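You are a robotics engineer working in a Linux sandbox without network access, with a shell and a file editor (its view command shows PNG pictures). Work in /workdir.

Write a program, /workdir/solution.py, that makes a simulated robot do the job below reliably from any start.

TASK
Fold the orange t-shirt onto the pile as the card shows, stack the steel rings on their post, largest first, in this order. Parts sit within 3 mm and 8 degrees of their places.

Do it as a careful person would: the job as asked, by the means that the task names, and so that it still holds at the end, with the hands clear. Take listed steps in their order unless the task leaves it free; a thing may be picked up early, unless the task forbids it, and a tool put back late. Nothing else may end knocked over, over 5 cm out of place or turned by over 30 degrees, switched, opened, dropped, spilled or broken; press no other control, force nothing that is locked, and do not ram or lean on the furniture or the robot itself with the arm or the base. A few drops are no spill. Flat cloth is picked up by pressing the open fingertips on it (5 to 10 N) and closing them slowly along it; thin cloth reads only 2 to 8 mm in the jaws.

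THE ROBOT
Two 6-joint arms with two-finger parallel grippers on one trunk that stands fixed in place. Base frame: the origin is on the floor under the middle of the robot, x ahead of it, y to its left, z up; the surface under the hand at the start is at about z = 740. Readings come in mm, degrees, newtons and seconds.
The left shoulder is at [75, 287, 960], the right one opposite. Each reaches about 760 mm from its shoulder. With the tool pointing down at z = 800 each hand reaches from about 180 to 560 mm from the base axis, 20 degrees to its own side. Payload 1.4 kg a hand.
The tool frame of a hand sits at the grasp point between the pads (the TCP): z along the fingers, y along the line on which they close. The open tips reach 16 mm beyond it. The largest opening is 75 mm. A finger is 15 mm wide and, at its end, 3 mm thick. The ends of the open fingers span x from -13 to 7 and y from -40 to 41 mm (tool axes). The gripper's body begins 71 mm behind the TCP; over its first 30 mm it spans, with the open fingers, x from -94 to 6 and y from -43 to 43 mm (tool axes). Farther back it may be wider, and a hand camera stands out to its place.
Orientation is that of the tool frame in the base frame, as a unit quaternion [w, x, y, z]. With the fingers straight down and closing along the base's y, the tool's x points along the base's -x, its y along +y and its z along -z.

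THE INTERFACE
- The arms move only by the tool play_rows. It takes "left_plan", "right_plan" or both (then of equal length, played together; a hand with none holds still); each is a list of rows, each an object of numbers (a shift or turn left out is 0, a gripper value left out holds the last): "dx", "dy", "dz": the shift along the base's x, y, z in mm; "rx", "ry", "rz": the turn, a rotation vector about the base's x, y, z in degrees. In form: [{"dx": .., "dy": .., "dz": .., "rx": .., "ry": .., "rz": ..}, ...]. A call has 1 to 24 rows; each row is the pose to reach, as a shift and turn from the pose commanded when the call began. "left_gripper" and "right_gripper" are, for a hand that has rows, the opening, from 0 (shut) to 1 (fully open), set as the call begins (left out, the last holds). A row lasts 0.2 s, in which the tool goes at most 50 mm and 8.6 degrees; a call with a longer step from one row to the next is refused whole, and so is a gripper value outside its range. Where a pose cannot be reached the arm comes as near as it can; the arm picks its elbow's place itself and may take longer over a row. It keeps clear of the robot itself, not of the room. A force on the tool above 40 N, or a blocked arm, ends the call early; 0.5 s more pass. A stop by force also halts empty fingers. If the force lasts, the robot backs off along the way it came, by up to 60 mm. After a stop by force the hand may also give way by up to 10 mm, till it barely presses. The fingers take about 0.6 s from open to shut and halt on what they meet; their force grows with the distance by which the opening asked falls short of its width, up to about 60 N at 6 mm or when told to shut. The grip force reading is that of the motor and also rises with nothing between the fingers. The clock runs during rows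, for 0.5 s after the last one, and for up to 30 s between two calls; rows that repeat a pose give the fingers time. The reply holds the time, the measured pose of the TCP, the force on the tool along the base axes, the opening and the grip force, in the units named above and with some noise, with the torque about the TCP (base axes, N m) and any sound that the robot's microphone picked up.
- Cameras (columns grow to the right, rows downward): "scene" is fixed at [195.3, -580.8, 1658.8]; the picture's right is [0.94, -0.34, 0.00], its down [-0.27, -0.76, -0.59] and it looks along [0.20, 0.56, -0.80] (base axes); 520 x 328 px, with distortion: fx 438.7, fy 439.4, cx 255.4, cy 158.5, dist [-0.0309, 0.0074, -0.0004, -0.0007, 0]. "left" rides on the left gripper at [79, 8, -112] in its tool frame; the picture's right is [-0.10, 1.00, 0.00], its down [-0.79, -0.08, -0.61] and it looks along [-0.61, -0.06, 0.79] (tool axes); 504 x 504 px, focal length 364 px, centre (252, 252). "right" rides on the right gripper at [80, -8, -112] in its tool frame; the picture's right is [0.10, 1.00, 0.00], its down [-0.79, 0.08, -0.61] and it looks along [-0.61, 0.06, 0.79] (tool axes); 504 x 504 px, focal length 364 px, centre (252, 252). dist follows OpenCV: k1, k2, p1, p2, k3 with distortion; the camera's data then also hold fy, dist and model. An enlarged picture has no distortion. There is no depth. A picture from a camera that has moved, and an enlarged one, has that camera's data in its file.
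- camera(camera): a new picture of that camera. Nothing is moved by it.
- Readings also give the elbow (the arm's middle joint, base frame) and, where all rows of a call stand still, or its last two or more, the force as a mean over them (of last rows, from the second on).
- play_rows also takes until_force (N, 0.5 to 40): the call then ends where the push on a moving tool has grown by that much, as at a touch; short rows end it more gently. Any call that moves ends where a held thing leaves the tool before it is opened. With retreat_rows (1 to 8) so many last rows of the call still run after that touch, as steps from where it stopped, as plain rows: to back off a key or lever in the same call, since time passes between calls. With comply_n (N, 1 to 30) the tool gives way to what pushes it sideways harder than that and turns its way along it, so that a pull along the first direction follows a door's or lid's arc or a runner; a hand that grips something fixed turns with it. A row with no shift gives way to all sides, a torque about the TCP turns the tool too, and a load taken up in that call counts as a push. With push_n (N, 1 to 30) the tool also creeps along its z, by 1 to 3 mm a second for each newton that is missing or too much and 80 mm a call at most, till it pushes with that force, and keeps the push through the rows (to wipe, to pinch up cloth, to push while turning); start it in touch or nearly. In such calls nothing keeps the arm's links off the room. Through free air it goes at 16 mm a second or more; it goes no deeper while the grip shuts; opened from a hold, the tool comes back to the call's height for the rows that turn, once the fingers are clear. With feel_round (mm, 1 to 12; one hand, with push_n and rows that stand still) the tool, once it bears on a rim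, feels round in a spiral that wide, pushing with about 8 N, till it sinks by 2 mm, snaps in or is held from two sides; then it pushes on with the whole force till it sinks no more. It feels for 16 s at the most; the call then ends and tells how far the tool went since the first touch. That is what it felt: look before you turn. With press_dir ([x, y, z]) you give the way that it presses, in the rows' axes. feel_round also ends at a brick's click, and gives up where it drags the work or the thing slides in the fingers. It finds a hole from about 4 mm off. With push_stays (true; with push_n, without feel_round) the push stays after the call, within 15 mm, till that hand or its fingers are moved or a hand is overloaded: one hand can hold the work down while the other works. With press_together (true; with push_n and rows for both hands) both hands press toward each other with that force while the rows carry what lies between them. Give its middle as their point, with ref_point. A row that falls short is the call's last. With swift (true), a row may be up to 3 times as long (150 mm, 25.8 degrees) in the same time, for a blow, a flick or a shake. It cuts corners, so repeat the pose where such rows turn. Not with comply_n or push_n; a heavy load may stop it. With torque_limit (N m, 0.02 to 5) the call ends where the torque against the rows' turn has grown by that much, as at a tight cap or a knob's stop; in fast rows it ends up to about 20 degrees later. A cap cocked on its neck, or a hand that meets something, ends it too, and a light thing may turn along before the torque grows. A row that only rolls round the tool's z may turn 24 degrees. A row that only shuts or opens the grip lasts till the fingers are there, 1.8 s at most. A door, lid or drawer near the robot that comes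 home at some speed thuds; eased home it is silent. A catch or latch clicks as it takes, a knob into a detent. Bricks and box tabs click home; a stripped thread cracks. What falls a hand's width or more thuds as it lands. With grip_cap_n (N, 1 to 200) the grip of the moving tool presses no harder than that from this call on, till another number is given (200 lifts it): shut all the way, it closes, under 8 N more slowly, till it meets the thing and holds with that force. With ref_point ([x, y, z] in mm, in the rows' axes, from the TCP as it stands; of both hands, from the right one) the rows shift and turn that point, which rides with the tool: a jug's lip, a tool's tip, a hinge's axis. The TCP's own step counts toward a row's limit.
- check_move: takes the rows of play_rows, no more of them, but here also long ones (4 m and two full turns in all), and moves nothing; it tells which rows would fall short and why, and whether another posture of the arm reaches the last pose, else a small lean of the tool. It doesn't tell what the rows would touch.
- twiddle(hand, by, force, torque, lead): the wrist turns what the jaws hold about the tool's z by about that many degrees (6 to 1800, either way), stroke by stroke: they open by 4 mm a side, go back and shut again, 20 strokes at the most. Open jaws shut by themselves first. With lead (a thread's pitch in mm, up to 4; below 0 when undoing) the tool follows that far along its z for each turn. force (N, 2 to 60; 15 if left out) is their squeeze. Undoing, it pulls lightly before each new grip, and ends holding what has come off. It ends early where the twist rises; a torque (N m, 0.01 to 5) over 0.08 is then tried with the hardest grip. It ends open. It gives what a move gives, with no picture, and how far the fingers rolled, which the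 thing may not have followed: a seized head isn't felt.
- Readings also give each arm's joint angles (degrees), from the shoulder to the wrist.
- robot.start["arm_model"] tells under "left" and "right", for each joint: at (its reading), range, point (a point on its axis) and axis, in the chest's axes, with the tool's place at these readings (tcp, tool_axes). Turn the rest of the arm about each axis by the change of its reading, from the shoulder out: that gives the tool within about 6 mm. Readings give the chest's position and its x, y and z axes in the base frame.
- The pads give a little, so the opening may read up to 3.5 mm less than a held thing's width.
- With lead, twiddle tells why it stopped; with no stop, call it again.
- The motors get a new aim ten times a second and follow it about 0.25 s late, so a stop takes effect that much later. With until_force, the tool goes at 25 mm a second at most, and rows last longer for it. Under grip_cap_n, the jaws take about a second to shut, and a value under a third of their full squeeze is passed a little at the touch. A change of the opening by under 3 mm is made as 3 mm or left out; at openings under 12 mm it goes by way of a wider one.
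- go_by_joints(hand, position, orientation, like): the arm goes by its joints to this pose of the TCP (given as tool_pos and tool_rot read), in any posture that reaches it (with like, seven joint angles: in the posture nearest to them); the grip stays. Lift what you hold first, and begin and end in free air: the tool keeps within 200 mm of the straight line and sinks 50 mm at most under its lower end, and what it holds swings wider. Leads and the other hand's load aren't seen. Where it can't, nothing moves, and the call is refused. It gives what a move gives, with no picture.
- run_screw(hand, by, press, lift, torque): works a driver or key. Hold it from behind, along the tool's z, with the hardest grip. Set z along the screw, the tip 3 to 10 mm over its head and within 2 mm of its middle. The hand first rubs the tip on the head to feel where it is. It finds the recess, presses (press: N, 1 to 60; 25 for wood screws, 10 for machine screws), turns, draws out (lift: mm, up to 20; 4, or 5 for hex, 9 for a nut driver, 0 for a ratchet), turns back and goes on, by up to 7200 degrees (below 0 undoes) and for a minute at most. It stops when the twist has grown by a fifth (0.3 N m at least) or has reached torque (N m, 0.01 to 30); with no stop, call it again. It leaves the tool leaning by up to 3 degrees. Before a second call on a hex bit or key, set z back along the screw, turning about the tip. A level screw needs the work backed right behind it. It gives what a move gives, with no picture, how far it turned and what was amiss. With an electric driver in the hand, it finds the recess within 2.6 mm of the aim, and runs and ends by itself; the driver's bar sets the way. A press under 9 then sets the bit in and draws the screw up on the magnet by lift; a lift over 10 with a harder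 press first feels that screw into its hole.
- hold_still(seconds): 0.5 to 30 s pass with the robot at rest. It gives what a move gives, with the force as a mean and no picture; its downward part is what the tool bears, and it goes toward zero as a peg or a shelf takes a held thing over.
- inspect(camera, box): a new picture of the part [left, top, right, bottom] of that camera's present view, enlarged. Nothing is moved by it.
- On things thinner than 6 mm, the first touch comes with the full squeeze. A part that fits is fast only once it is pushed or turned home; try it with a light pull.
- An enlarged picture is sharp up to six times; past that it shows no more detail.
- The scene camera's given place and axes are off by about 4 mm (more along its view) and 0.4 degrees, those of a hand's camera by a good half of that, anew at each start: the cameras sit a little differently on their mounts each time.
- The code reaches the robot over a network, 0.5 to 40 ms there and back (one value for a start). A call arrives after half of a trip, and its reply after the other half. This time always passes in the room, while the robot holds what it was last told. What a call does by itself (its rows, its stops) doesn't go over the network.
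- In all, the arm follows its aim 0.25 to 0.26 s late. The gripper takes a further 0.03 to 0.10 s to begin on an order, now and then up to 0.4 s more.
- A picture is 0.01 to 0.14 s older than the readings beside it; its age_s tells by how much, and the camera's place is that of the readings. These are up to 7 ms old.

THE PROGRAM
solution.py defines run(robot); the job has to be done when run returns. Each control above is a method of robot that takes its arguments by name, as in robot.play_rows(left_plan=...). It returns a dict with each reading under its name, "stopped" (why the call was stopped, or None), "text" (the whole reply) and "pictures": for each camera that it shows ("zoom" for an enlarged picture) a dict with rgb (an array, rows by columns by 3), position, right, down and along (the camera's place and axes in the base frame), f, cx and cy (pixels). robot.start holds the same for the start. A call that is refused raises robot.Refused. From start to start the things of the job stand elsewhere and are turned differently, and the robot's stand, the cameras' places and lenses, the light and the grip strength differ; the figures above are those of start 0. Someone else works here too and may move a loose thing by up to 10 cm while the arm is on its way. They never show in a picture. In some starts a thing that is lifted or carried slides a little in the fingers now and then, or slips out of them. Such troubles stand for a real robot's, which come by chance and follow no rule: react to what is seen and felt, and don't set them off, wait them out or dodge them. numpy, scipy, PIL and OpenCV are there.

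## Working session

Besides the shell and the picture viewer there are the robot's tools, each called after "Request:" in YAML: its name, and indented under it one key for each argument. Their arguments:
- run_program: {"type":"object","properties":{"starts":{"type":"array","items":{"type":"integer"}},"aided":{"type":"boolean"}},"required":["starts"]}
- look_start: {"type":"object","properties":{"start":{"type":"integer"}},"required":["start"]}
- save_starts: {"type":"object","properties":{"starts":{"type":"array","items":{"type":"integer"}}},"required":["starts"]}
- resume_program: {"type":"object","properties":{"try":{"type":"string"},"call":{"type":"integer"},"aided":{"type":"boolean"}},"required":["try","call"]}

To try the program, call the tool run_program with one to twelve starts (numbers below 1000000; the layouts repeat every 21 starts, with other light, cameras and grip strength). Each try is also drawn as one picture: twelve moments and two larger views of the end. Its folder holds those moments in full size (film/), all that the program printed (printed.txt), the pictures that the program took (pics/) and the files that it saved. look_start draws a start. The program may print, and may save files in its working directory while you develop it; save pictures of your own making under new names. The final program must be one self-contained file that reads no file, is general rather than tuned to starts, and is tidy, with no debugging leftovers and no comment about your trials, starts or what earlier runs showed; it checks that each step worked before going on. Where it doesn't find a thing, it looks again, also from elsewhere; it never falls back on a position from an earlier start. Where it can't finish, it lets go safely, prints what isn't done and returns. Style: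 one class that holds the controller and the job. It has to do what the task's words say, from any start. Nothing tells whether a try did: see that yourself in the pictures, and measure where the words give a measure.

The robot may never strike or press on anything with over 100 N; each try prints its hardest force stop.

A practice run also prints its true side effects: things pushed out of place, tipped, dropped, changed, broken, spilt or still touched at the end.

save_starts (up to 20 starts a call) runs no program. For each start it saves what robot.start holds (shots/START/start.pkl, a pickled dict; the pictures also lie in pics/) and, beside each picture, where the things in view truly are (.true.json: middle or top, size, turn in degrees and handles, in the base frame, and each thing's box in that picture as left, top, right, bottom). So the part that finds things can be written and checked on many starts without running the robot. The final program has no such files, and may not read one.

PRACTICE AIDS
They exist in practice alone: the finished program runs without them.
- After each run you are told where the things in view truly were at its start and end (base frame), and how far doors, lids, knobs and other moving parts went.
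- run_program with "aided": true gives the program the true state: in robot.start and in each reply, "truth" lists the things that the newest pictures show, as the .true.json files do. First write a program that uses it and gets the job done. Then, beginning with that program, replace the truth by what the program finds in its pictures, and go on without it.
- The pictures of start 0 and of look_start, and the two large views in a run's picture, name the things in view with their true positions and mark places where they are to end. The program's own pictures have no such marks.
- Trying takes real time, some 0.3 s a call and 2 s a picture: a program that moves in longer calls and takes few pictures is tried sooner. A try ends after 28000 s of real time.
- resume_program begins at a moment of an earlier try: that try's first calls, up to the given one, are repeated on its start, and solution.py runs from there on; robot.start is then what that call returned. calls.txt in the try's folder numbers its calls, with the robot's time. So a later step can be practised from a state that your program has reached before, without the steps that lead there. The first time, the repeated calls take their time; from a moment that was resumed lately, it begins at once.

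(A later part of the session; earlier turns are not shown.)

```bash
cd /workdir; ls; ls dev src runs | head -120; cat src/00_head.py src/10_motion.py
```

```text
__pycache__
an1.py
an2.py
an3.py
an4.py
an5.py
an6.py
an7.py
an8.py
an9.py
cal_l.pkl
dev
fake.py
grid.py
mk.sh
mont.py
pics
reach.py
reach2.py
runs
shots
solution.py
src
start0
tab.py
dev:
base.py
e1.py
e2.py
e3.py
e4.py
e5.py
e6.py
e7.py
lib.py
mot.py
vis.py
x.py

runs:
002_start0
003_start0
004_start5
005_start0
005_start12
005_start15
005_start8
006_start14
006_start4
006_start9
007_start114
007_start135
007_start156
007_start30
007_start51
007_start72
007_start9
007_start93
008_start114
008_start135
008_start156
008_start177
008_start198
008_start219
008_start240
008_start30
008_start51
008_start72
008_start9
008_start93
009_start9
010_start110
010_start132
010_start154
010_start176
010_start200
010_start21
010_start222
010_start245
010_start43
010_start66
010_start88
010_start9

src:
00_head.py
10_motion.py
"""Folds the t-shirt onto the pile, then stacks the rings on their post."""
import cv2
import numpy as np
from scipy.optimize import least_squares
from scipy.spatial.transform import Rotation

HANDS = ('left', 'right')
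JOINTS = [0, 1, 3, 4, 5, 6]
ROW = ('dx', 'dy', 'dz', 'rx', 'ry', 'rz')
TABLE = 740.0
OPEN = 75.0
TIP = np.array([-3.0, 0.0, 16.0])
UP = np.array([0.0, 0.0, 1.0])
EVEN = (1.0, 1.0, 2.0)
LEVEL = (2.5, 0.6, 2.0)


def vec(*values):
    return np.array(values, float)


def unit(v):
    return np.asarray(v, float) / np.linalg.norm(v)


def turn(degrees):
    """Rotation matrix of a rotation vector given in degrees."""
    return cv2.Rodrigues(np.radians(np.asarray(degrees, float)))[0]


def turn_of(matrix):
    return np.degrees(Rotation.from_matrix(matrix).as_rotvec())


def attitude(yaw, tilt=0.0, pitch=0.0):
    """Tool pointing down, pitched about its closing line, tilted along it, then yawed."""
    return turn([0, 0, yaw]) @ turn([tilt, 0, 0]) @ turn([0, -pitch, 0]) @ np.diag([-1.0, 1, -1])


def heading(v):
    return np.degrees(np.arctan2(v[1], v[0]))


class Job:
    def __init__(self, robot):
        self.robot = robot
        self.state = dict(robot.start)
        chest = vec(*robot.start['chest position'])
        self.arms = {}
        for hand in HANDS:
            m = robot.start['arm_model'][hand]
            self.arms[hand] = dict(
                at=np.array(m['at'])[JOINTS], range=np.array(m['range'], float)[JOINTS],
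                points=np.array(m['point'])[JOINTS] + chest,
                axes=np.array([unit(m['axis'][i]) for i in JOINTS]), tcp=m['tcp'] + chest,
                rot=Rotation.from_matrix(np.array(m['tool_axes']).T).as_matrix())
        self.sent = {hand: self.joints(hand) for hand in HANDS}
        self.goal = {hand: self.joints(hand) for hand in HANDS}

    # ------------------------------------------------------------------ arms

    def call(self, name, **arguments):
        reply = getattr(self.robot, name)(**arguments)
        self.state.update(reply)
        return reply

    def joints(self, hand):
        return np.array(self.state[hand + '_joint angles'], float)[JOINTS]

    def opening(self, hand):
        return self.state[hand + '_opening']

    def chain(self, hand, q):
        """TCP, tool axes, and a point on and the direction of every joint axis."""
        arm = self.arms[hand]
        rot, shift, points, axes = np.eye(3), np.zeros(3), [], []
        for point, axis, angle in zip(arm['points'], arm['axes'], q - arm['at']):
            points.append(rot @ point + shift)
            axes.append(rot @ axis)
            step = turn(axis * angle)
            shift = shift + rot @ (point - step @ point)
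            rot = rot @ step
        return rot @ arm['tcp'] + shift, rot @ arm['rot'], np.array(points), np.array(axes)

    def pose(self, hand, q=None, point=TIP):
        tcp, rot = self.chain(hand, self.joints(hand) if q is None else q)[:2]
        return tcp + rot @ point, rot

    def solve(self, hand, place, rot, q, point=TIP, give=EVEN):
        """Joints that put a point of the tool at a place, as nearly in the attitude as they can.

        give weighs a miss about the tool's x, y and z."""
        low, high = (self.arms[hand]['range'] + [3, -3]).T
        low[2], low[4], high[4] = 22, 18, 162
        q = np.clip(q, low, high)
        weight = 12 * np.array(give)[:, None] * rot.T
        for _ in range(60):
            tcp, now, points, axes = self.chain(hand, q)
            at = tcp + now @ point
            miss = np.r_[place - at, weight @ cv2.Rodrigues(rot @ now.T)[0].ravel()]
            jac = np.vstack([np.cross(axes, at - points).T, weight @ axes.T])
            free = np.ones(6, bool)
            for _ in range(3):
                j = jac * free
                step = np.degrees(np.linalg.solve(j.T @ j + 4 * np.eye(6), j.T @ miss))
                stuck = ((q <= low) & (step < 0)) | ((q >= high) & (step > 0))
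                if not stuck.any():
                    break
                free &= ~stuck
            size = np.abs(step).max()
            q = np.clip(q + step * min(1, 12 / max(size, 1e-9)), low, high)
            if size < 0.03:
                break
        return q

    def reach(self, hand, place, rot, point=TIP, give=EVEN):
        """Joints for a pose, sought from the arm's plain posture."""
        bearing = heading(place - self.arms[hand]['points'][0])
        roll = (heading(rot[:, 1]) - 90 - bearing + 180) % 360 - 180
        seed = vec(-bearing, 30, 85, 60, 90, np.clip(roll, -110, 110))
        return self.solve(hand, place, rot, seed, point, give)

    def aim(self, hand, point=TIP):
        return self.pose(hand, self.goal[hand], point)

    @staticmethod
    def friction(q):
        """How far each joint's command must lead for it to move down, and up."""
        lift = max(q[1], -10)
        return (-vec(0.3, 0.65 + 0.03 * lift, 1.2, 1.1, 1.0, 1.2),
                vec(0.3, 1.05 + 0.011 * lift, 1.0, 1.2, 1.0, 1.2))

    def shift(self, hand, start, end):
        """The row that takes the tool from one set of joints to another."""
        (a, ra), (b, rb) = self.chain(hand, start)[:2], self.chain(hand, end)[:2]
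        return np.r_[b - a, turn_of(rb @ ra.T)]

    def send(self, rows, width=None, **options):
        """Plays joint commands, a list for each hand. False if the call was stopped."""
        fine, last = {hand: [] for hand in rows}, dict(self.sent)
        for step in zip(*rows.values()):
            moves = [self.shift(hand, last[hand], q) for hand, q in zip(rows, step)]
            n = int(np.ceil(max(max(np.linalg.norm(m[:3]) / 45, np.linalg.norm(m[3:]) / 8, 1)
                                for m in moves)))
            for hand, q in zip(rows, step):
                fine[hand] += [last[hand] + (q - last[hand]) * k / n for k in range(1, n + 1)]
                last[hand] = q
        if width is not None:
            options.update({hand + '_gripper': float(np.clip(width / OPEN, 0, 1)) for hand in rows})
        while any(fine.values()):
            for hand in rows:
                part, fine[hand] = fine[hand][:24], fine[hand][24:]
                options[hand + '_plan'] = [
                    dict(zip(ROW, map(float, self.shift(hand, self.sent[hand], q)))) for q in part]
                self.sent[hand] = part[-1]
            reply = self.call('play_rows', **options)
            if reply['stopped']:
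                for hand in rows:
                    self.sent[hand] = self.goal[hand] = self.joints(hand)
                return False
        return True

    def resync(self, hand):
        """In free air, a command further from the joints than friction explains was cut short."""
        q = self.joints(hand)
        low, high = self.friction(q)
        lead = self.sent[hand] - q
        if ((lead < low - 1.2) | (lead > high + 1.2)).any():
            self.sent[hand] = q + np.clip(lead, 0.5 * low, 0.5 * high)

    def drive(self, goals, width=None, hold=0, **options):
        """Moves through joint goals, leading each joint by its friction."""
        rows = {}
        for hand, way in goals.items():
            q = self.joints(hand)
            lead, rows[hand] = self.sent[hand] - q, []
            low, high = (self.arms[hand]['range'] + [0.3, -0.3]).T
            for goal in way:
                lead = np.clip(lead + 8 * (goal - q), *self.friction(goal))
                rows[hand].append(np.clip(goal + lead, low, high))
                q = goal
            rows[hand] += rows[hand][-1:] * hold
            self.goal[hand] = way[-1]
        return self.send(rows, width, **options)

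    def follow(self, paths, width=None, hold=0, point=TIP, give=EVEN, **options):
        """Takes a point of each tool through its list of poses, one to a row."""
        goals = {}
        for hand, poses in paths.items():
            q, goals[hand] = self.goal[hand], []
            for place, rot in poses:
                q = self.solve(hand, place, rot, q, point, give)
                goals[hand].append(q)
        return self.drive(goals, width, hold, **options)

    def move(self, targets, width=None, pace=45, point=TIP, **options):
        """Straight to a pose for each hand; an attitude of None keeps the present one."""
        ends = {}
        for hand, (place, rot) in targets.items():
            start, now = self.aim(hand, point)
            ends[hand] = start, now, place - start, turn_of((now if rot is None else rot) @ now.T)
        n = int(np.ceil(max(max(np.linalg.norm(way) / pace, np.linalg.norm(swing) / 7.5, 1)
                            for _, _, way, swing in ends.values())))
        paths = {hand: [(start + way * k / n, turn(swing * k / n) @ now) for k in range(1, n + 1)]
                 for hand, (start, now, way, swing) in ends.items()}
        return self.follow(paths, width, point=point, **options)

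    def move_by(self, hands, way, width=None, **options):
        return self.move({hand: (self.aim(hand)[0] + way, None) for hand in hands}, width, **options)

    def travel(self, targets, width=None, hold=0, point=TIP, give=EVEN):
        """Goes through free air by the joints, never sinking below the lower end of the way."""
        ends = {hand: (self.goal[hand], self.reach(hand, place, rot, point, give))
                for hand, (place, rot) in targets.items()}
        n = int(np.ceil(max(max(np.linalg.norm(self.shift(hand, a, b)[:3]) / 40,
                                np.abs(b - a).max() / 7, 1) for hand, (a, b) in ends.items())))
        goals = {hand: [] for hand in ends}
        for hand, (start, end) in ends.items():
            low, high = self.pose(hand, start)[0][2], self.pose(hand, end)[0][2]
            for k in range(1, n):
                q = start + (end - start) * k / n
                at, now = self.pose(hand, q)
                at[2] = low + (high - low) * k / n
                goals[hand].append(self.solve(hand, at, now, q))
            goals[hand].append(end)
        done = self.drive(goals, width, hold)
        for hand in targets:
            self.resync(hand)
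        return done

    def settle(self, hands, within=1.5, tries=3):
        """Corrects what the soft joints have left of the last move."""
        for _ in range(tries):
            rows = {}
            for hand in hands:
                q, goal = self.joints(hand), self.goal[hand]
                miss = self.shift(hand, q, goal)
                if max(np.linalg.norm(miss[:3]), 1.2 * np.linalg.norm(miss[3:])) < within:
                    continue
                low, high = self.friction(q)
                lead = self.sent[hand] - q
                lead = np.where(goal > q, np.maximum(lead, 0.8 * high), np.minimum(lead, 0.8 * low))
                off = np.abs(goal - q) > vec(0.08, 0.12, 0.12, 0.15, 0.15, 0.3)
                rows[hand] = [np.where(off, goal + lead, self.sent[hand])]
            if not rows:
                break
            self.send(rows)

    def grip(self, hands, width, rows=1, **options):
        return self.send({hand: [self.sent[hand]] * rows for hand in hands}, width, **options)
```

```bash
cd /workdir; cat dev/base.py dev/vis.py dev/x.py dev/e7.py; cat grid.py; cat mk.sh
```

```text
# ---------------------------------------------------------------- dev
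import os,sys,time,pickle
np.set_printoptions(precision=1, suppress=True, linewidth=170)
A=vec; rv=turn
def quiet(): sys.stdout=open('log.txt','w',buffering=1)
def startno(): return int(os.getcwd().split('start')[1].split('_')[0])
def save(name,rgb): cv2.imwrite(name,np.ascontiguousarray(rgb[...,::-1]))
def proj(pic,P):
    d=np.atleast_2d(P)-pic['position']
    z=d@pic['along']; x=d@pic['right']/z; y=d@pic['down']/z
    if 'dist' in pic:
        k1,k2,p1,p2,k3=pic['dist']; r2=x*x+y*y; g=1+k1*r2+k2*r2**2+k3*r2**3
        x,y=x*g+2*p1*x*y+p2*(r2+2*x*x),y*g+p1*(r2+2*y*y)+2*p2*x*y
    return np.c_[pic['f']*x+pic['cx'],pic.get('fy',pic['f'])*y+pic['cy']]
class Dev(Job):
    n=0; t0=time.time()
    def call(s,name,**a):
        r=Job.call(s,name,**a); s.n+=1
        if r.get('stopped'): print('STOP',s.n,r['stopped'])
        ex={k:v for k,v in r.items() if not k.startswith(('left_','right_','chest')) and k not in('clock','stopped','text','pictures','truth','arm_model')}
        if ex: print('NOTE',s.n,str(ex)[:300])
        return r
    def cam(s,c): return s.call('camera',camera=c)['pictures'][c]
    def zoom(s,box,c='scene'): return s.call('inspect',camera=c,box=[int(b) for b in box])['pictures']['zoom']
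    def tcp(s,h): return np.array(s.state[h+'_tool_pos'],float)
    def truth(s,name):
        for t in s.state.get('truth',[]):
            if t['name']==name: return t
    def log(s,tag,h='left'):
        st=s.state; p,R=s.pose(h); g,G=s.pose(h,s.goal[h])
        print(f"[{s.n}] {tag} t={st['clock']} rt={time.time()-s.t0:.0f} tip={p} err={p-g} {turn_of(R@G.T)} z={R[:,2].round(2).tolist()} F={st[h+'_force']} o={st[h+'_opening']}",flush=True)
    def check(s,name):
        d={k:v for k,v in s.__dict__.items() if k!='robot'}; d['state']={k:v for k,v in s.state.items() if k!='pictures'}
        pickle.dump(d,open(f'ck_{name}.pkl','wb')); print('CHECK',name,s.n)
    @classmethod
    def resume(c,robot,path):
        s=c.__new__(c); s.__dict__.update(pickle.load(open(path,'rb'))); s.robot=robot; s.state.update(robot.start); return s
from scipy.optimize import least_squares
import pickle
HALF=np.array([[0,0],[0,166.5],[265,166.5],[249,205],[343,257],[411,144],[438,68],[450,54],[440,36],[435,18],[434,0]],float)
OUT=np.vstack([HALF,(HALF*[1,-1])[-2:0:-1]])
def sd(P,Q):
    a=Q; b=np.roll(Q,-1,0); e=b-a
    d=P[:,None]-a; t=np.clip((d*e).sum(-1)/(e*e).sum(-1),0,1); r=d-t[...,None]*e
    D=np.linalg.norm(r,axis=-1); i=D.argmin(1); k=np.arange(len(P))
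    return D[k,i]*np.sign(e[i,0]*r[k,i,1]-e[i,1]*r[k,i,0])
def edge(rgb):
    f=cv2.GaussianBlur(rgb.astype(np.float32),(0,0),.8); r,g,b=f.transpose(2,0,1)
    s=(r-b)/(r+10); m=(s>.42)&(r>70)&(g<.72*r)
    tab=(s<.3)&(f.min(2)>75)
    m=cv2.morphologyEx(m.astype(np.uint8),cv2.MORPH_OPEN,np.ones((3,3)))
    e=(m>0)&(cv2.erode(m,np.array([[0,1,0],[1,1,1],[0,1,0]],np.uint8))==0)&(cv2.dilate(cv2.erode(tab.astype(np.uint8),np.ones((3,3))),np.ones((11,11)))>0)
    e[:3]=e[-3:]=0;e[:,:3]=e[:,-3:]=0
    y,x=np.nonzero(e); return np.c_[x,y]+.5
def back(pic,uv,z):
    M=np.c_[pic['right'],pic['down'],pic['along']]; c=pic['position']
    d=np.c_[(uv[:,0]-pic['cx'])/pic['f'],(uv[:,1]-pic['cy'])/pic['f'],np.ones(len(uv))]@M.T
    return c+d*((z-c[2])/d[:,2])[:,None]
def fixed(pic,tcp,x):
    R=rv(x[3:]); return dict(pic,position=tcp+x[:3]+R@(pic['position']-tcp),right=R@pic['right'],down=R@pic['down'],along=R@pic['along'])
def calib(pic,tcp,fr):
    o,u,v=fr; uv=edge(pic['rgb']); P=back(pic,uv,743.5)-o
    uv=uv[(np.abs(sd(np.c_[P@u,P@v],OUT))<70)&((P@v>-215)|(P@u>230))]; uv=uv[np.linspace(0,len(uv)-1,300).astype(int)]
    def f(x):
        P=back(fixed(pic,tcp,x),uv,743.5)-o
        return np.r_[sd(np.c_[P@u,P@v],OUT),x[:3]/3,x[3:]/3]
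    r=least_squares(f,np.zeros(6),loss='soft_l1',f_scale=5); r=least_squares(f,r.x,loss='cauchy',f_scale=1.5)
    print('calib',r.x,np.median(np.abs(r.fun)).round(2)); return r.x
def frame(t):
    C=np.array(t['own_corners']); o=(C[0]+C[1])/2; u=unit((np.array(t['neck'])-o)*[1,1,0]); o[2]=0; return o,u,A(-u[1],u[0],0)
def rect(pic,fr,z=745,res=1,ur=(-30,480),vr=(-200,200)):
    o,u,v=fr
    U,V=np.meshgrid(np.arange(ur[1],ur[0],-res),np.arange(vr[1],vr[0],-res),indexing='ij')
    P=o+U[...,None]*u+V[...,None]*v; P[...,2]=z
    m=proj(pic,P.reshape(-1,3)).reshape(*U.shape,2).astype(np.float32)-.5
    return cv2.remap(pic['rgb'],m[...,0],m[...,1],cv2.INTER_CUBIC)
H='left'; L=('left',); RR=('right',); Z3=np.zeros(3)
class X(Dev):
    def W(s,u,v,z): o,U,V=s.fr; return o+u*U+v*V+A(0,0,z)
    def uv(s,p): o,U,V=s.fr; return A((p-o)@U,(p-o)@V)
    def shirt(s): return s.truth('orange t-shirt')
    def overview(s,name):
        if s.ov is None: s.fr0=s.fr; s.ovp=A(s.W(225,0,0)[0]-50,s.W(225,0,0)[1]+25,1045)
        R=rv([0,-10,0])@attitude(90,0,-20)
        s.travel({H:(s.ovp,R)},0,hold=1,point=Z3); s.settle(L,2,2); pic=s.cam(H)
        if s.ov is None: s.ov=calib(pic,s.tcp(H),s.fr)
        im=rect(fixed(pic,s.tcp(H),s.ov),s.fr,z=748); raw=im.copy()
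        for v in (-90,90): im[::4,200-v]=(0,0,255)
        for u in (0,225,450): im[480-u,::4]=(0,0,255)
        t=s.shirt(); cv2.putText(im,f"top {t['top_z']-740:.0f}",(5,500),0,.9,(0,0,255),2)
        save(name+'.png',im)
        print(name,[(*s.uv(c).astype(int).tolist(),int(c[2]-740)) for c in np.array(t['own_corners']+[t['neck']])],'top',t['top_z']-740)
        f=cv2.GaussianBlur(raw.astype(np.float32),(0,0),1); m=((f[...,0]-f[...,2])/(f[...,0]+10)>.42)&(f[...,0]>60)
        m=cv2.morphologyEx(m.astype(np.uint8),cv2.MORPH_OPEN,np.ones((7,7)))
        y,x=np.nonzero(m); return np.c_[480-y,200-x].astype(float)
    def reframe(s):
        t=s.shirt(); Q=np.array([t['own_corners'][1],t['own_corners'][2],t['neck']])[:,:2]; P=A((0,166.5),(346,252),(434,0))
        p,q=(P-P.mean(0))@[1,1j],(Q-Q.mean(0))@[1,1j]; r=(q*p.conj()).sum(); r/=abs(r); o=Q.mean(0)@[1,1j]-r*(P.mean(0)@[1,1j])
        s.fr=A(o.real,o.imag,0),A(r.real,r.imag,0),A(-r.imag,r.real,0)
    def peek(s,name,c='right'):
        pic=s.cam(c); save(name+'.png',pic['rgb'])
    def edge_off(s,h,mid,n,half=45,z=743):
        pic=s.cam(h); P=back(pic,edge(pic['rgb']),z)-mid; d=P@n; a=P@A(-n[1],n[0],0)
        k=(np.abs(d)<22)&(np.abs(a)<half); r=float(np.median(d[k])) if k.sum()>20 else 0.
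        print('edge',k.sum(),round(r,1)); return r
    def flap(s,sg,f=.5,w=40,rim=4,hk=.5,du=0,bulge=0,e=91,t1=35,zr=13,sweep=0,sz=13,st=None,ro=25,tag=''):
        U,V=s.fr[1:]; yaw=heading(U); az0=29
        def att(k): return rv(U*sg*t1*k)@attitude(yaw+sg*az0*(1-2*k))
        n=sg*V*.875-U*.484; c=A(249,205)+f*A(94,52); u,g=c-(w+rim)*A(-.484,.875)
        tip=s.W(u,sg*g,741)+n*w/2; R=att(0)
        s.travel({H:(tip+70*UP,R)},w,give=LEVEL); s.move({H:(tip+25*UP,R)},pace=20,hold=1,give=LEVEL); s.settle(L,2,1)
        d=s.edge_off(H,s.W(296,sg*231,0),n); tip=tip+d*n
        s.move({H:(tip-9*UP,R)},pace=8,hold=1,give=LEVEL); s.log('press')
        s.follow({H:[(tip-9*UP-n*w/2*k/3,R) for k in (1,2,3,3)]},0,give=LEVEL); s.log('shut')
        u1,g1=u+du,2*e-g+3; r=(g-g1)/2; N=max(10,int(r/7)); pa=[]
        for k in range(1,N+1):
            a=np.pi*k/N; q=(1-np.cos(a))/2
            pa.append((s.W(u+(u1-u)*q-bulge*np.sin(a)**2,sg*(g+(g1-g)*q),742+(zr-2)*q+hk*r*np.sin(a))+d*n*(1-q),att(k/N)))
        s.follow({H:pa}); s.log('laid')
        s.grip(L,ro); p=s.aim(H)[0]; m=-(sg*V*.875+U*.484)
        if sweep:
            R=att(1) if st is None else rv(U*sg*(st-t1))@att(1); p[2]=740+sz
            s.move({H:(p+m*15,R)},pace=12); s.move({H:(p+m*sweep,R)},pace=14)
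        else: s.move_by(L,m*25+6*UP,pace=15)
        s.move_by(L,m*15+55*UP,pace=25)
REL=[dict(w=26,rim=2),dict(w=26,rim=2,zr=45),dict(w=32,rim=2,t1=60),dict(w=32,rim=2,t1=0,ro=14,sweep=70,sz=14),
     dict(w=32,rim=2,t1=35,ro=14,sweep=70,sz=14,st=0),dict(w=32,rim=2,t1=60,zr=45)]
PATH=[dict(bulge=40,hk=.5),dict(bulge=40,hk=.25),dict(bulge=80,hk=.4),dict(du=-15,hk=.4)]
def run(robot):
    quiet(); b=X(robot); b.fr=frame(b.shirt()); b.ov=None; k=startno()//21%12
    va=dict(REL[k%6],**PATH[k//3]); va['f']=(.5,.35)[k%2]; print(va)
    b.travel({'right':(A(250,-480,1000),attitude(0))},0)
    b.overview('o0'); b.flap(-1,**va); b.overview('o1'); b.reframe(); b.flap(1,**va); b.overview('o2')
import sys,glob,cv2,numpy as np,re
# grid.py runprefix names(,) cols scale
ds=sorted(glob.glob(f'runs/{sys.argv[1]}*'),key=lambda d:(d.split('_')[0],int(re.search(r'start(\d+)',d).group(1)))); ims=[]; sc=float(sys.argv[4]); cols=int(sys.argv[3])
for d in ds:
    for n in sys.argv[2].split(','):
        for f in sorted(glob.glob(f'{d}/{n}.png')):
            im=cv2.resize(cv2.imread(f),None,fx=sc,fy=sc,interpolation=cv2.INTER_AREA)
            cv2.putText(im,d[5:].replace('start','')+' '+f.split('/')[-1][:-4],(3,14),0,.45,(0,255,0),1); ims.append(im)
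H=max(i.shape[0] for i in ims); W=max(i.shape[1] for i in ims)
ims=[np.pad(i,((0,H-i.shape[0]),(0,W-i.shape[1]),(0,0))) for i in ims]
while len(ims)%cols: ims.append(ims[0]*0)
cv2.imwrite('pics/m.png',np.vstack([np.hstack(ims[i:i+cols]) for i in range(0,len(ims),cols)]))
#!/bin/bash
cd /workdir; cat "$@" > solution.py; python3 -m py_compile solution.py
```

```bash
cd /workdir; python3 grid.py 010 o1,o2 8 0.5; for d in 9 21 43 66 88 110 132 154 176 200 222 245; do echo == $d; grep -E "^\{|edge|shut|laid|^o[12]|STOP" runs/010_start$d/log.txt | cut -c1-200; done
```

```text
== 9
{'w': 26, 'rim': 2, 'bulge': 40, 'hk': 0.5, 'f': 0.5}
edge 115 3.1
[10] shut t=17.2 rt=60 tip=[487.2  26.  742.5] err=[-1.1 -8.9 10.5] [-1.7 -0.4 -0.7] z=[0.04, -0.05, -1.0] F=[1.8, -3.0, 9.2] o=2.6
[11] laid t=21.0 rt=129 tip=[487.4 267.2 749.4] err=[-2.7  1.5 -3.6] [ 0.9  0.6 -0.4] z=[-0.01, -0.56, -0.83] F=[-5.0, -0.7, 1.0] o=3.0
o1 [(5, -65, 7), (6, 161, 2), (352, 239, 2), (358, 30, 18), (431, -15, 2)] top 41.0
edge 105 6.5
[24] shut t=37.0 rt=229 tip=[494.  450.4 741. ] err=[1.7 6.  9. ] [ 0.5 -0.2 -0.4] z=[0.0, 0.01, -1.0] F=[-3.9, 0.0, 4.6] o=1.9
[25] laid t=41.0 rt=297 tip=[489.9 217.6 753.5] err=[0.7 6.9 0.5] [ 0.8 -0.6 -1.5] z=[0.04, 0.58, -0.81] F=[-5.3, 1.8, 1.9] o=1.9
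o2 [(7, -60, 7), (2, 87, 7), (331, 2, 37), (355, 32, 12), (419, -14, 2)] top 47.0
== 21
{'w': 26, 'rim': 2, 'zr': 45, 'bulge': 40, 'hk': 0.5, 'f': 0.35}
edge 41 1.8
[10] shut t=17.0 rt=64 tip=[484.2  92.5 742.2] err=[ 4.1 -3.8 10.2] [-0.2 -0.4 -1.7] z=[0.01, -0.0, -1.0] F=[-4.3, 2.1, 1.7] o=2.6
[11] laid t=20.6 rt=126 tip=[482.  312.9 775.6] err=[ 3.2  2.6 -9.4] [ 1.9 -0.2 -1.6] z=[-0.01, -0.55, -0.84] F=[-4.0, -1.9, -0.8] o=2.6
o1 [(14, -46, 6), (4, 163, 2), (353, 240, 2), (354, 15, 32), (429, -14, 2)] top 39.0
edge 74 7.1
[24] shut t=36.6 rt=228 tip=[479.7 500.4 740.7] err=[2.  9.6 8.7] [ 1.3 -0.7 -0.8] z=[0.01, 0.02, -1.0] F=[-5.0, 1.0, 5.2] o=2.6
[25] laid t=40.6 rt=288 tip=[481.9 281.2 783.1] err=[ 5.4  9.1 -1.9] [-0.1 -0.7 -2.3] z=[0.04, 0.57, -0.82] F=[-4.0, 1.4, 0.4] o=2.6
o2 [(18, -44, 6), (4, 79, 7), (351, 1, 47), (355, 31, 26), (428, 22, 2)] top 55.0
== 43
{'w': 32, 'rim': 2, 't1': 60, 'bulge': 40, 'hk': 0.5, 'f': 0.5}
edge 101 1.2
[10] shut t=17.4 rt=63 tip=[504.2  96.2 742.5] err=[-5.9 -7.8 10.5] [-0.4  0.5 -0.8] z=[-0.01, -0.01, -1.0] F=[3.1, -4.3, 9.1] o=3.6
[11] laid t=21.4 rt=127 tip=[497.7 323.9 760.2] err=[7.7 2.2 7.2] [ 0.7 -3.1 -0.3] z=[0.11, -0.86, -0.51] F=[-3.2, -2.5, 4.3] o=3.6
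o1 [(18, -54, 6), (1, 161, 2), (324, 261, 2), (353, 64, 24), (430, 19, 2)] top 30.0
edge 112 5.9
[24] shut t=37.0 rt=242 tip=[452.4 525.  742.1] err=[-4.4  4.8 10.1] [0.8 0.9 0.6] z=[-0.02, 0.01, -1.0] F=[-4.4, -0.5, 4.4] o=2.9
[25] laid t=40.8 rt=309 tip=[490.1 302.2 756.9] err=[-2.6  1.7  3.9] [0.7 0.5 0.2] z=[0.0, 0.83, -0.55] F=[-4.6, 2.5, 2.5] o=2.9
o2 [(17, -52, 6), (1, 82, 7), (336, -54, 23), (364, 49, 8), (427, -3, 2)] top 34.0
== 66
{'w': 32, 'rim': 2, 't1': 0, 'ro': 14, 'sweep': 70, 'sz': 14, 'bulge': 40, 'hk': 0.25, 'f': 0.35}
edge 42 2.3
[11] shut t=17.4 rt=69 tip=[500.9  98.3 744. ] err=[ 0.3 -6.5 12. ] [-0.6 -0.1 -1. ] z=[0.0, -0.01, -1.0] F=[4.8, -3.4, 3.0] o=4.2
[12] laid t=20.8 rt=134 tip=[487.4 310.9 750.4] err=[-0.7  2.6 -2.6] [ 0.9  1.  -0.6] z=[-0.02, 0.02, -1.0] F=[-4.3, -0.3, 1.1] o=4.0
o1 [(-6, -23, 10), (4, 166, 2), (350, 242, 2), (344, 19, 29), (428, -11, 2)] top 43.0
edge 71 10.3
[26] shut t=38.1 rt=251 tip=[473.3 495.8 739.5] err=[-0.5  2.4  7.5] [-0.4  0.8  0.6] z=[-0.01, -0.01, -1.0] F=[-5.0, -0.4, 6.3] o=3.8
[27] laid t=41.5 rt=309 tip=[484.9 282.3 751.5] err=[-1.4 -0.6 -1.5] [-0.3  0.6  0.5] z=[-0.01, -0.0, -1.0] F=[-3.8, 0.4, 2.6] o=3.6
o2 [(4, -26, 15), (8, 86, 7), (307, -27, 48), (359, 20, 26), (436, 0, 2)] top 53.0
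== 88
{'w': 32, 'rim': 2, 't1': 35, 'ro': 14, 'sweep': 70, 'sz': 14, 'st': 0, 'bulge': 40, 'hk': 0.25, 'f': 0.5}
edge 125 12.5
[10] shut t=16.8 rt=61 tip=[544.1 -39.2 747.9] err=[  7. -13.  16.] [-1.8 -2.3 -2.1] z=[0.33, -0.18, -0.93] F=[1.0, -1.5, 9.8] o=3.8
[11] laid t=20.6 rt=132 tip=[528.7 205.7 750.2] err=[ 2.9  3.8 -2.8] [ 0.9 -0.5 -1.3] z=[0.04, -0.56, -0.83] F=[-3.5, -0.2, 1.6] o=3.5
o1 [(0, -29, 10), (11, 152, 2), (355, 229, 2), (352, 32, 12), (432, -18, 2)] top 39.0
edge 123 2.1
[25] shut t=38.3 rt=256 tip=[516.  375.2 741.2] err=[-4.1  6.1  9.2] [-0.2  0.9 -0.9] z=[-0.02, -0.0, -1.0] F=[-4.7, -0.5, 3.1] o=4.3
[26] laid t=43.5 rt=339 tip=[533.2 152.1 757.3] err=[0.9 1.8 4.3] [ 0.2 -0.7 -1. ] z=[0.24, 0.45, -0.86] F=[1.0, 0.3, 1.0] o=4.1
o2 [(-1, -18, 13), (12, 72, 6), (361, -21, 33), (359, 40, 5), (432, 11, 2)] top 45.0
== 110
{'w': 32, 'rim': 2, 't1': 60, 'zr': 45, 'bulge': 40, 'hk': 0.25, 'f': 0.35}
edge 118 -0.9
[10] shut t=17.1 rt=72 tip=[533.  117.2 744.3] err=[ 1.4 -8.7 12.3] [-1.4 -0.7 -0.6] z=[0.05, -0.04, -1.0] F=[-3.0, -0.5, 5.7] o=4.2
[11] laid t=20.9 rt=154 tip=[522.7 331.3 784.3] err=[-1.7  4.4 -0.7] [ 1.1  0.2 -0.4] z=[0.14, -0.82, -0.56] F=[-1.6, 1.0, 1.3] o=3.8
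o1 [(13, -51, 7), (5, 151, 2), (349, 237, 2), (354, 45, 8), (432, -14, 2)] top 28.0
edge 83 2.4
[24] shut t=36.7 rt=249 tip=[520.1 504.6 742.6] err=[-0.1  5.6 10.6] [ 0.7 -0.6  0.6] z=[0.04, 0.03, -1.0] F=[0.4, 1.8, 9.0] o=3.8
[25] laid t=41.0 rt=315 tip=[523.1 293.6 781.6] err=[-4.  -1.7 -3.4] [-0.3  1.4  0. ] z=[0.1, 0.83, -0.55] F=[-1.6, 1.9, 0.7] o=3.8
o2 [(13, -37, 7), (1, 78, 7), (350, 0, 28), (351, 68, 5), (423, 28, 2)] top 44.0
== 132
{'w': 26, 'rim': 2, 'bulge': 80, 'hk': 0.4, 'f': 0.5}
edge 103 0.7
[10] shut t=16.9 rt=67 tip=[548.5 119.3 751.4] err=[12.9 -4.9 19.4] [-0.6 -3.1 -1.5] z=[0.1, -0.04, -0.99] F=[-1.2, 0.8, 0.3] o=2.9
[11] laid t=20.7 rt=125 tip=[532.5 356.  746.4] err=[ 7.3  3.4 -6.6] [ 1.8 -2.1 -1.1] z=[0.07, -0.54, -0.84] F=[-1.6, -1.0, 2.4] o=2.9
o1 [(0, -25, 9), (4, 158, 2), (351, 242, 2), (363, 31, 16), (431, -5, 2)] top 37.0
edge 58 -1.1
[24] shut t=35.6 rt=229 tip=[514.  531.2 744. ] err=[-6.4  2.8 12. ] [-0.  1. -1.] z=[0.05, 0.04, -1.0] F=[2.6, 1.5, 0.5] o=0.0
[25] laid t=39.5 rt=246 tip=[521.8 306.2 768.8] err=[-7.2  4.8 15.8] [ 0.1  1.1 -1.1] z=[-0.02, 0.57, -0.82] F=[-4.1, 1.7, 0.7] o=0.0
o2 [(-1, -19, 9), (1, 164, 2), (342, 252, 1), (362, 39, 16), (429, 3, 2)] top 37.0
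== 154
{'w': 26, 'rim': 2, 'zr': 45, 'bulge': 80, 'hk': 0.4, 'f': 0.35}
edge 90 5.0
[10] shut t=18.2 rt=74 tip=[495.9  69.1 743.6] err=[-0.9 -3.2 11.6] [-0.1 -0.6 -0.8] z=[0.01, -0.0, -1.0] F=[1.1, -1.3, 1.8] o=2.8
[11] laid t=21.8 rt=146 tip=[481.6 289.3 780.6] err=[-2.1  0.5 -4.4] [ 0.8  0.6 -0.6] z=[0.03, -0.56, -0.83] F=[-3.4, -0.9, -0.1] o=2.6
o1 [(3, -15, 7), (5, 163, 2), (355, 238, 2), (346, -5, 27), (418, -15, 2)] top 39.0
edge 95 7.3
[24] shut t=37.3 rt=233 tip=[466.1 470.7 740.4] err=[-4.6  3.6  8.4] [0.2 1.1 0.9] z=[-0.02, 0.0, -1.0] F=[-5.1, -1.9, 3.5] o=2.8
[25] laid t=41.1 rt=296 tip=[479.5 247.3 779.9] err=[ 0.  -1.  -5.1] [-0.7  0.2  0.7] z=[-0.02, 0.56, -0.83] F=[-4.6, 2.7, 0.7] o=2.6
o2 [(12, -16, 7), (9, 50, 7), (352, 4, 50), (348, 20, 25), (406, 39, 2)] top 54.0
== 176
{'w': 32, 'rim': 2, 't1': 60, 'bulge': 80, 'hk': 0.4, 'f': 0.5}
edge 182 3.8
[10] shut t=16.6 rt=67 tip=[482.2 105.7 741.3] err=[-24.4   4.2   9.3] [ 1.9  5.  -1.8] z=[-0.09, 0.03, -1.0] F=[-6.4, 1.3, 4.1] o=3.9
[11] laid t=20.7 rt=127 tip=[469.2 329.3 756.6] err=[-20.2   7.7   3.6] [ 5.6 -5.1 -8.3] z=[0.01, -0.81, -0.58] F=[-4.2, -3.1, 1.0] o=3.9
o1 [(10, -5, 7), (5, 160, 2), (349, 244, 2), (349, -4, 31), (422, -5, 3)] top 37.0
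edge 107 11.3
[24] shut t=36.2 rt=233 tip=[464.9 514.6 742.4] err=[-3.3  6.2 10.4] [ 1.   0.3 -1.1] z=[-0.01, 0.02, -1.0] F=[-4.0, -0.6, 4.9] o=3.6
[25] laid t=40.1 rt=318 tip=[487.  289.2 759.8] err=[-2.6  7.2  6.8] [ 1.4  1.5 -1.2] z=[0.05, 0.85, -0.53] F=[-5.2, 2.3, 3.9] o=3.6
o2 [(23, 5, 7), (15, 110, 15), (351, -13, 32), (353, -31, 27), (412, -16, 3)] top 50.0
== 200
{'w': 32, 'rim': 2, 't1': 0, 'ro': 14, 'sweep': 70, 'sz': 14, 'du': -15, 'hk': 0.4, 'f': 0.35}
edge 83 -1.3
[11] shut t=17.0 rt=70 tip=[506.5  32.7 742.4] err=[ 2.4 -7.4 10.4] [-1.1 -0.9 -0.8] z=[0.09, -0.06, -0.99] F=[1.8, -2.5, 9.5] o=2.6
[12] laid t=20.7 rt=122 tip=[473.7 239.6 752.6] err=[-1.5  0.2 -0.4] [ 0.7  0.1 -0.8] z=[-0.0, 0.01, -1.0] F=[-1.1, -0.2, 1.8] o=2.5
o1 [(-7, -108, 10), (2, 166, 2), (349, 247, 2), (300, 42, 31), (431, -6, 2)] top 33.0
edge 55 0.3
[26] shut t=42.2 rt=299 tip=[480.5 427.7 741.8] err=[0.7 6.9 9.8] [-0.2 -0.4 -1. ] z=[0.01, -0.0, -1.0] F=[-4.8, 0.6, 5.7] o=3.8
[27] laid t=45.5 rt=345 tip=[476.1 226.  751.8] err=[ 1.   7.9 -1.2] [ 0.5 -0.4 -1. ] z=[0.01, 0.01, -1.0] F=[0.6, 0.4, 2.1] o=3.8
o2 [(-4, -110, 12), (-1, 99, 6), (332, -50, 17), (286, 12, 21), (427, 4, 2)] top 35.0
== 222
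{'w': 32, 'rim': 2, 't1': 35, 'ro': 14, 'sweep': 70, 'sz': 14, 'st': 0, 'du': -15, 'hk': 0.4, 'f': 0.5}
edge 103 4.0
[10] shut t=15.9 rt=57 tip=[509.5 103.  743.3] err=[-2.3 -9.7 11.3] [-1.1  0.2 -1.6] z=[-0.0, -0.02, -1.0] F=[0.1, -2.6, 4.8] o=4.0
[11] laid t=19.5 rt=125 tip=[482.1 334.8 750.5] err=[-0.4  2.6 -2.5] [ 0.7  0.6 -1.1] z=[0.02, -0.56, -0.83] F=[-4.2, -1.9, 1.6] o=3.8
o1 [(0, -88, 7), (7, 163, 2), (355, 235, 2), (321, 65, 14), (428, -18, 2)] top 26.0
edge 116 6.5
[23] shut t=37.1 rt=249 tip=[484.4 511.9 743.1] err=[-3.5  3.  11.1] [-0.4  0.5  1.2] z=[-0.01, -0.01, -1.0] F=[-5.5, -1.5, 1.1] o=4.2
[24] laid t=40.9 rt=312 tip=[479.4 283.9 755.8] err=[-3.4 -1.6  2.8] [-1.2  1.   1.2] z=[-0.04, 0.56, -0.83] F=[-3.6, 1.7, -0.3] o=4.0
o2 [(9, -87, 7), (-1, 94, 6), (340, -25, 23), (316, 64, 21), (429, 14, 2)] top 40.0
== 245
{'w': 32, 'rim': 2, 't1': 60, 'zr': 45, 'du': -15, 'hk': 0.4, 'f': 0.35}
edge 144 -4.4
[9] shut t=15.8 rt=58 tip=[495.3  31.1 740.2] err=[ 5.  -6.   8.2] [-0.4 -1.6 -0.7] z=[0.07, -0.03, -1.0] F=[-0.3, -0.6, 4.6] o=4.3
[10] laid t=19.6 rt=114 tip=[456.7 234.1 775.3] err=[-3.5  0.6 -9.7] [ 1.4  0.3 -0.9] z=[0.04, -0.85, -0.52] F=[-2.5, -1.5, 0.4] o=3.9
o1 [(-7, -120, 15), (1, 165, 2), (350, 245, 2), (323, 10, 16), (429, -9, 2)] top 42.0
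edge 66 -2.8
[23] shut t=35.4 rt=211 tip=[464.9 418.4 743. ] err=[-1.9  7.9 11. ] [1.5 0.3 0.7] z=[-0.01, 0.03, -1.0] F=[-3.6, -0.3, 5.3] o=3.7
[24] laid t=39.2 rt=273 tip=[455.9 211.4 780.7] err=[-2.9  0.8 -4.3] [-0.2  0.8  0.3] z=[0.12, 0.8, -0.59] F=[-4.6, 3.9, 0.8] o=3.6
o2 [(0, -116, 15), (6, 82, 7), (337, 8, 37), (327, 20, 10), (433, 11, 2)] top 45.0
```

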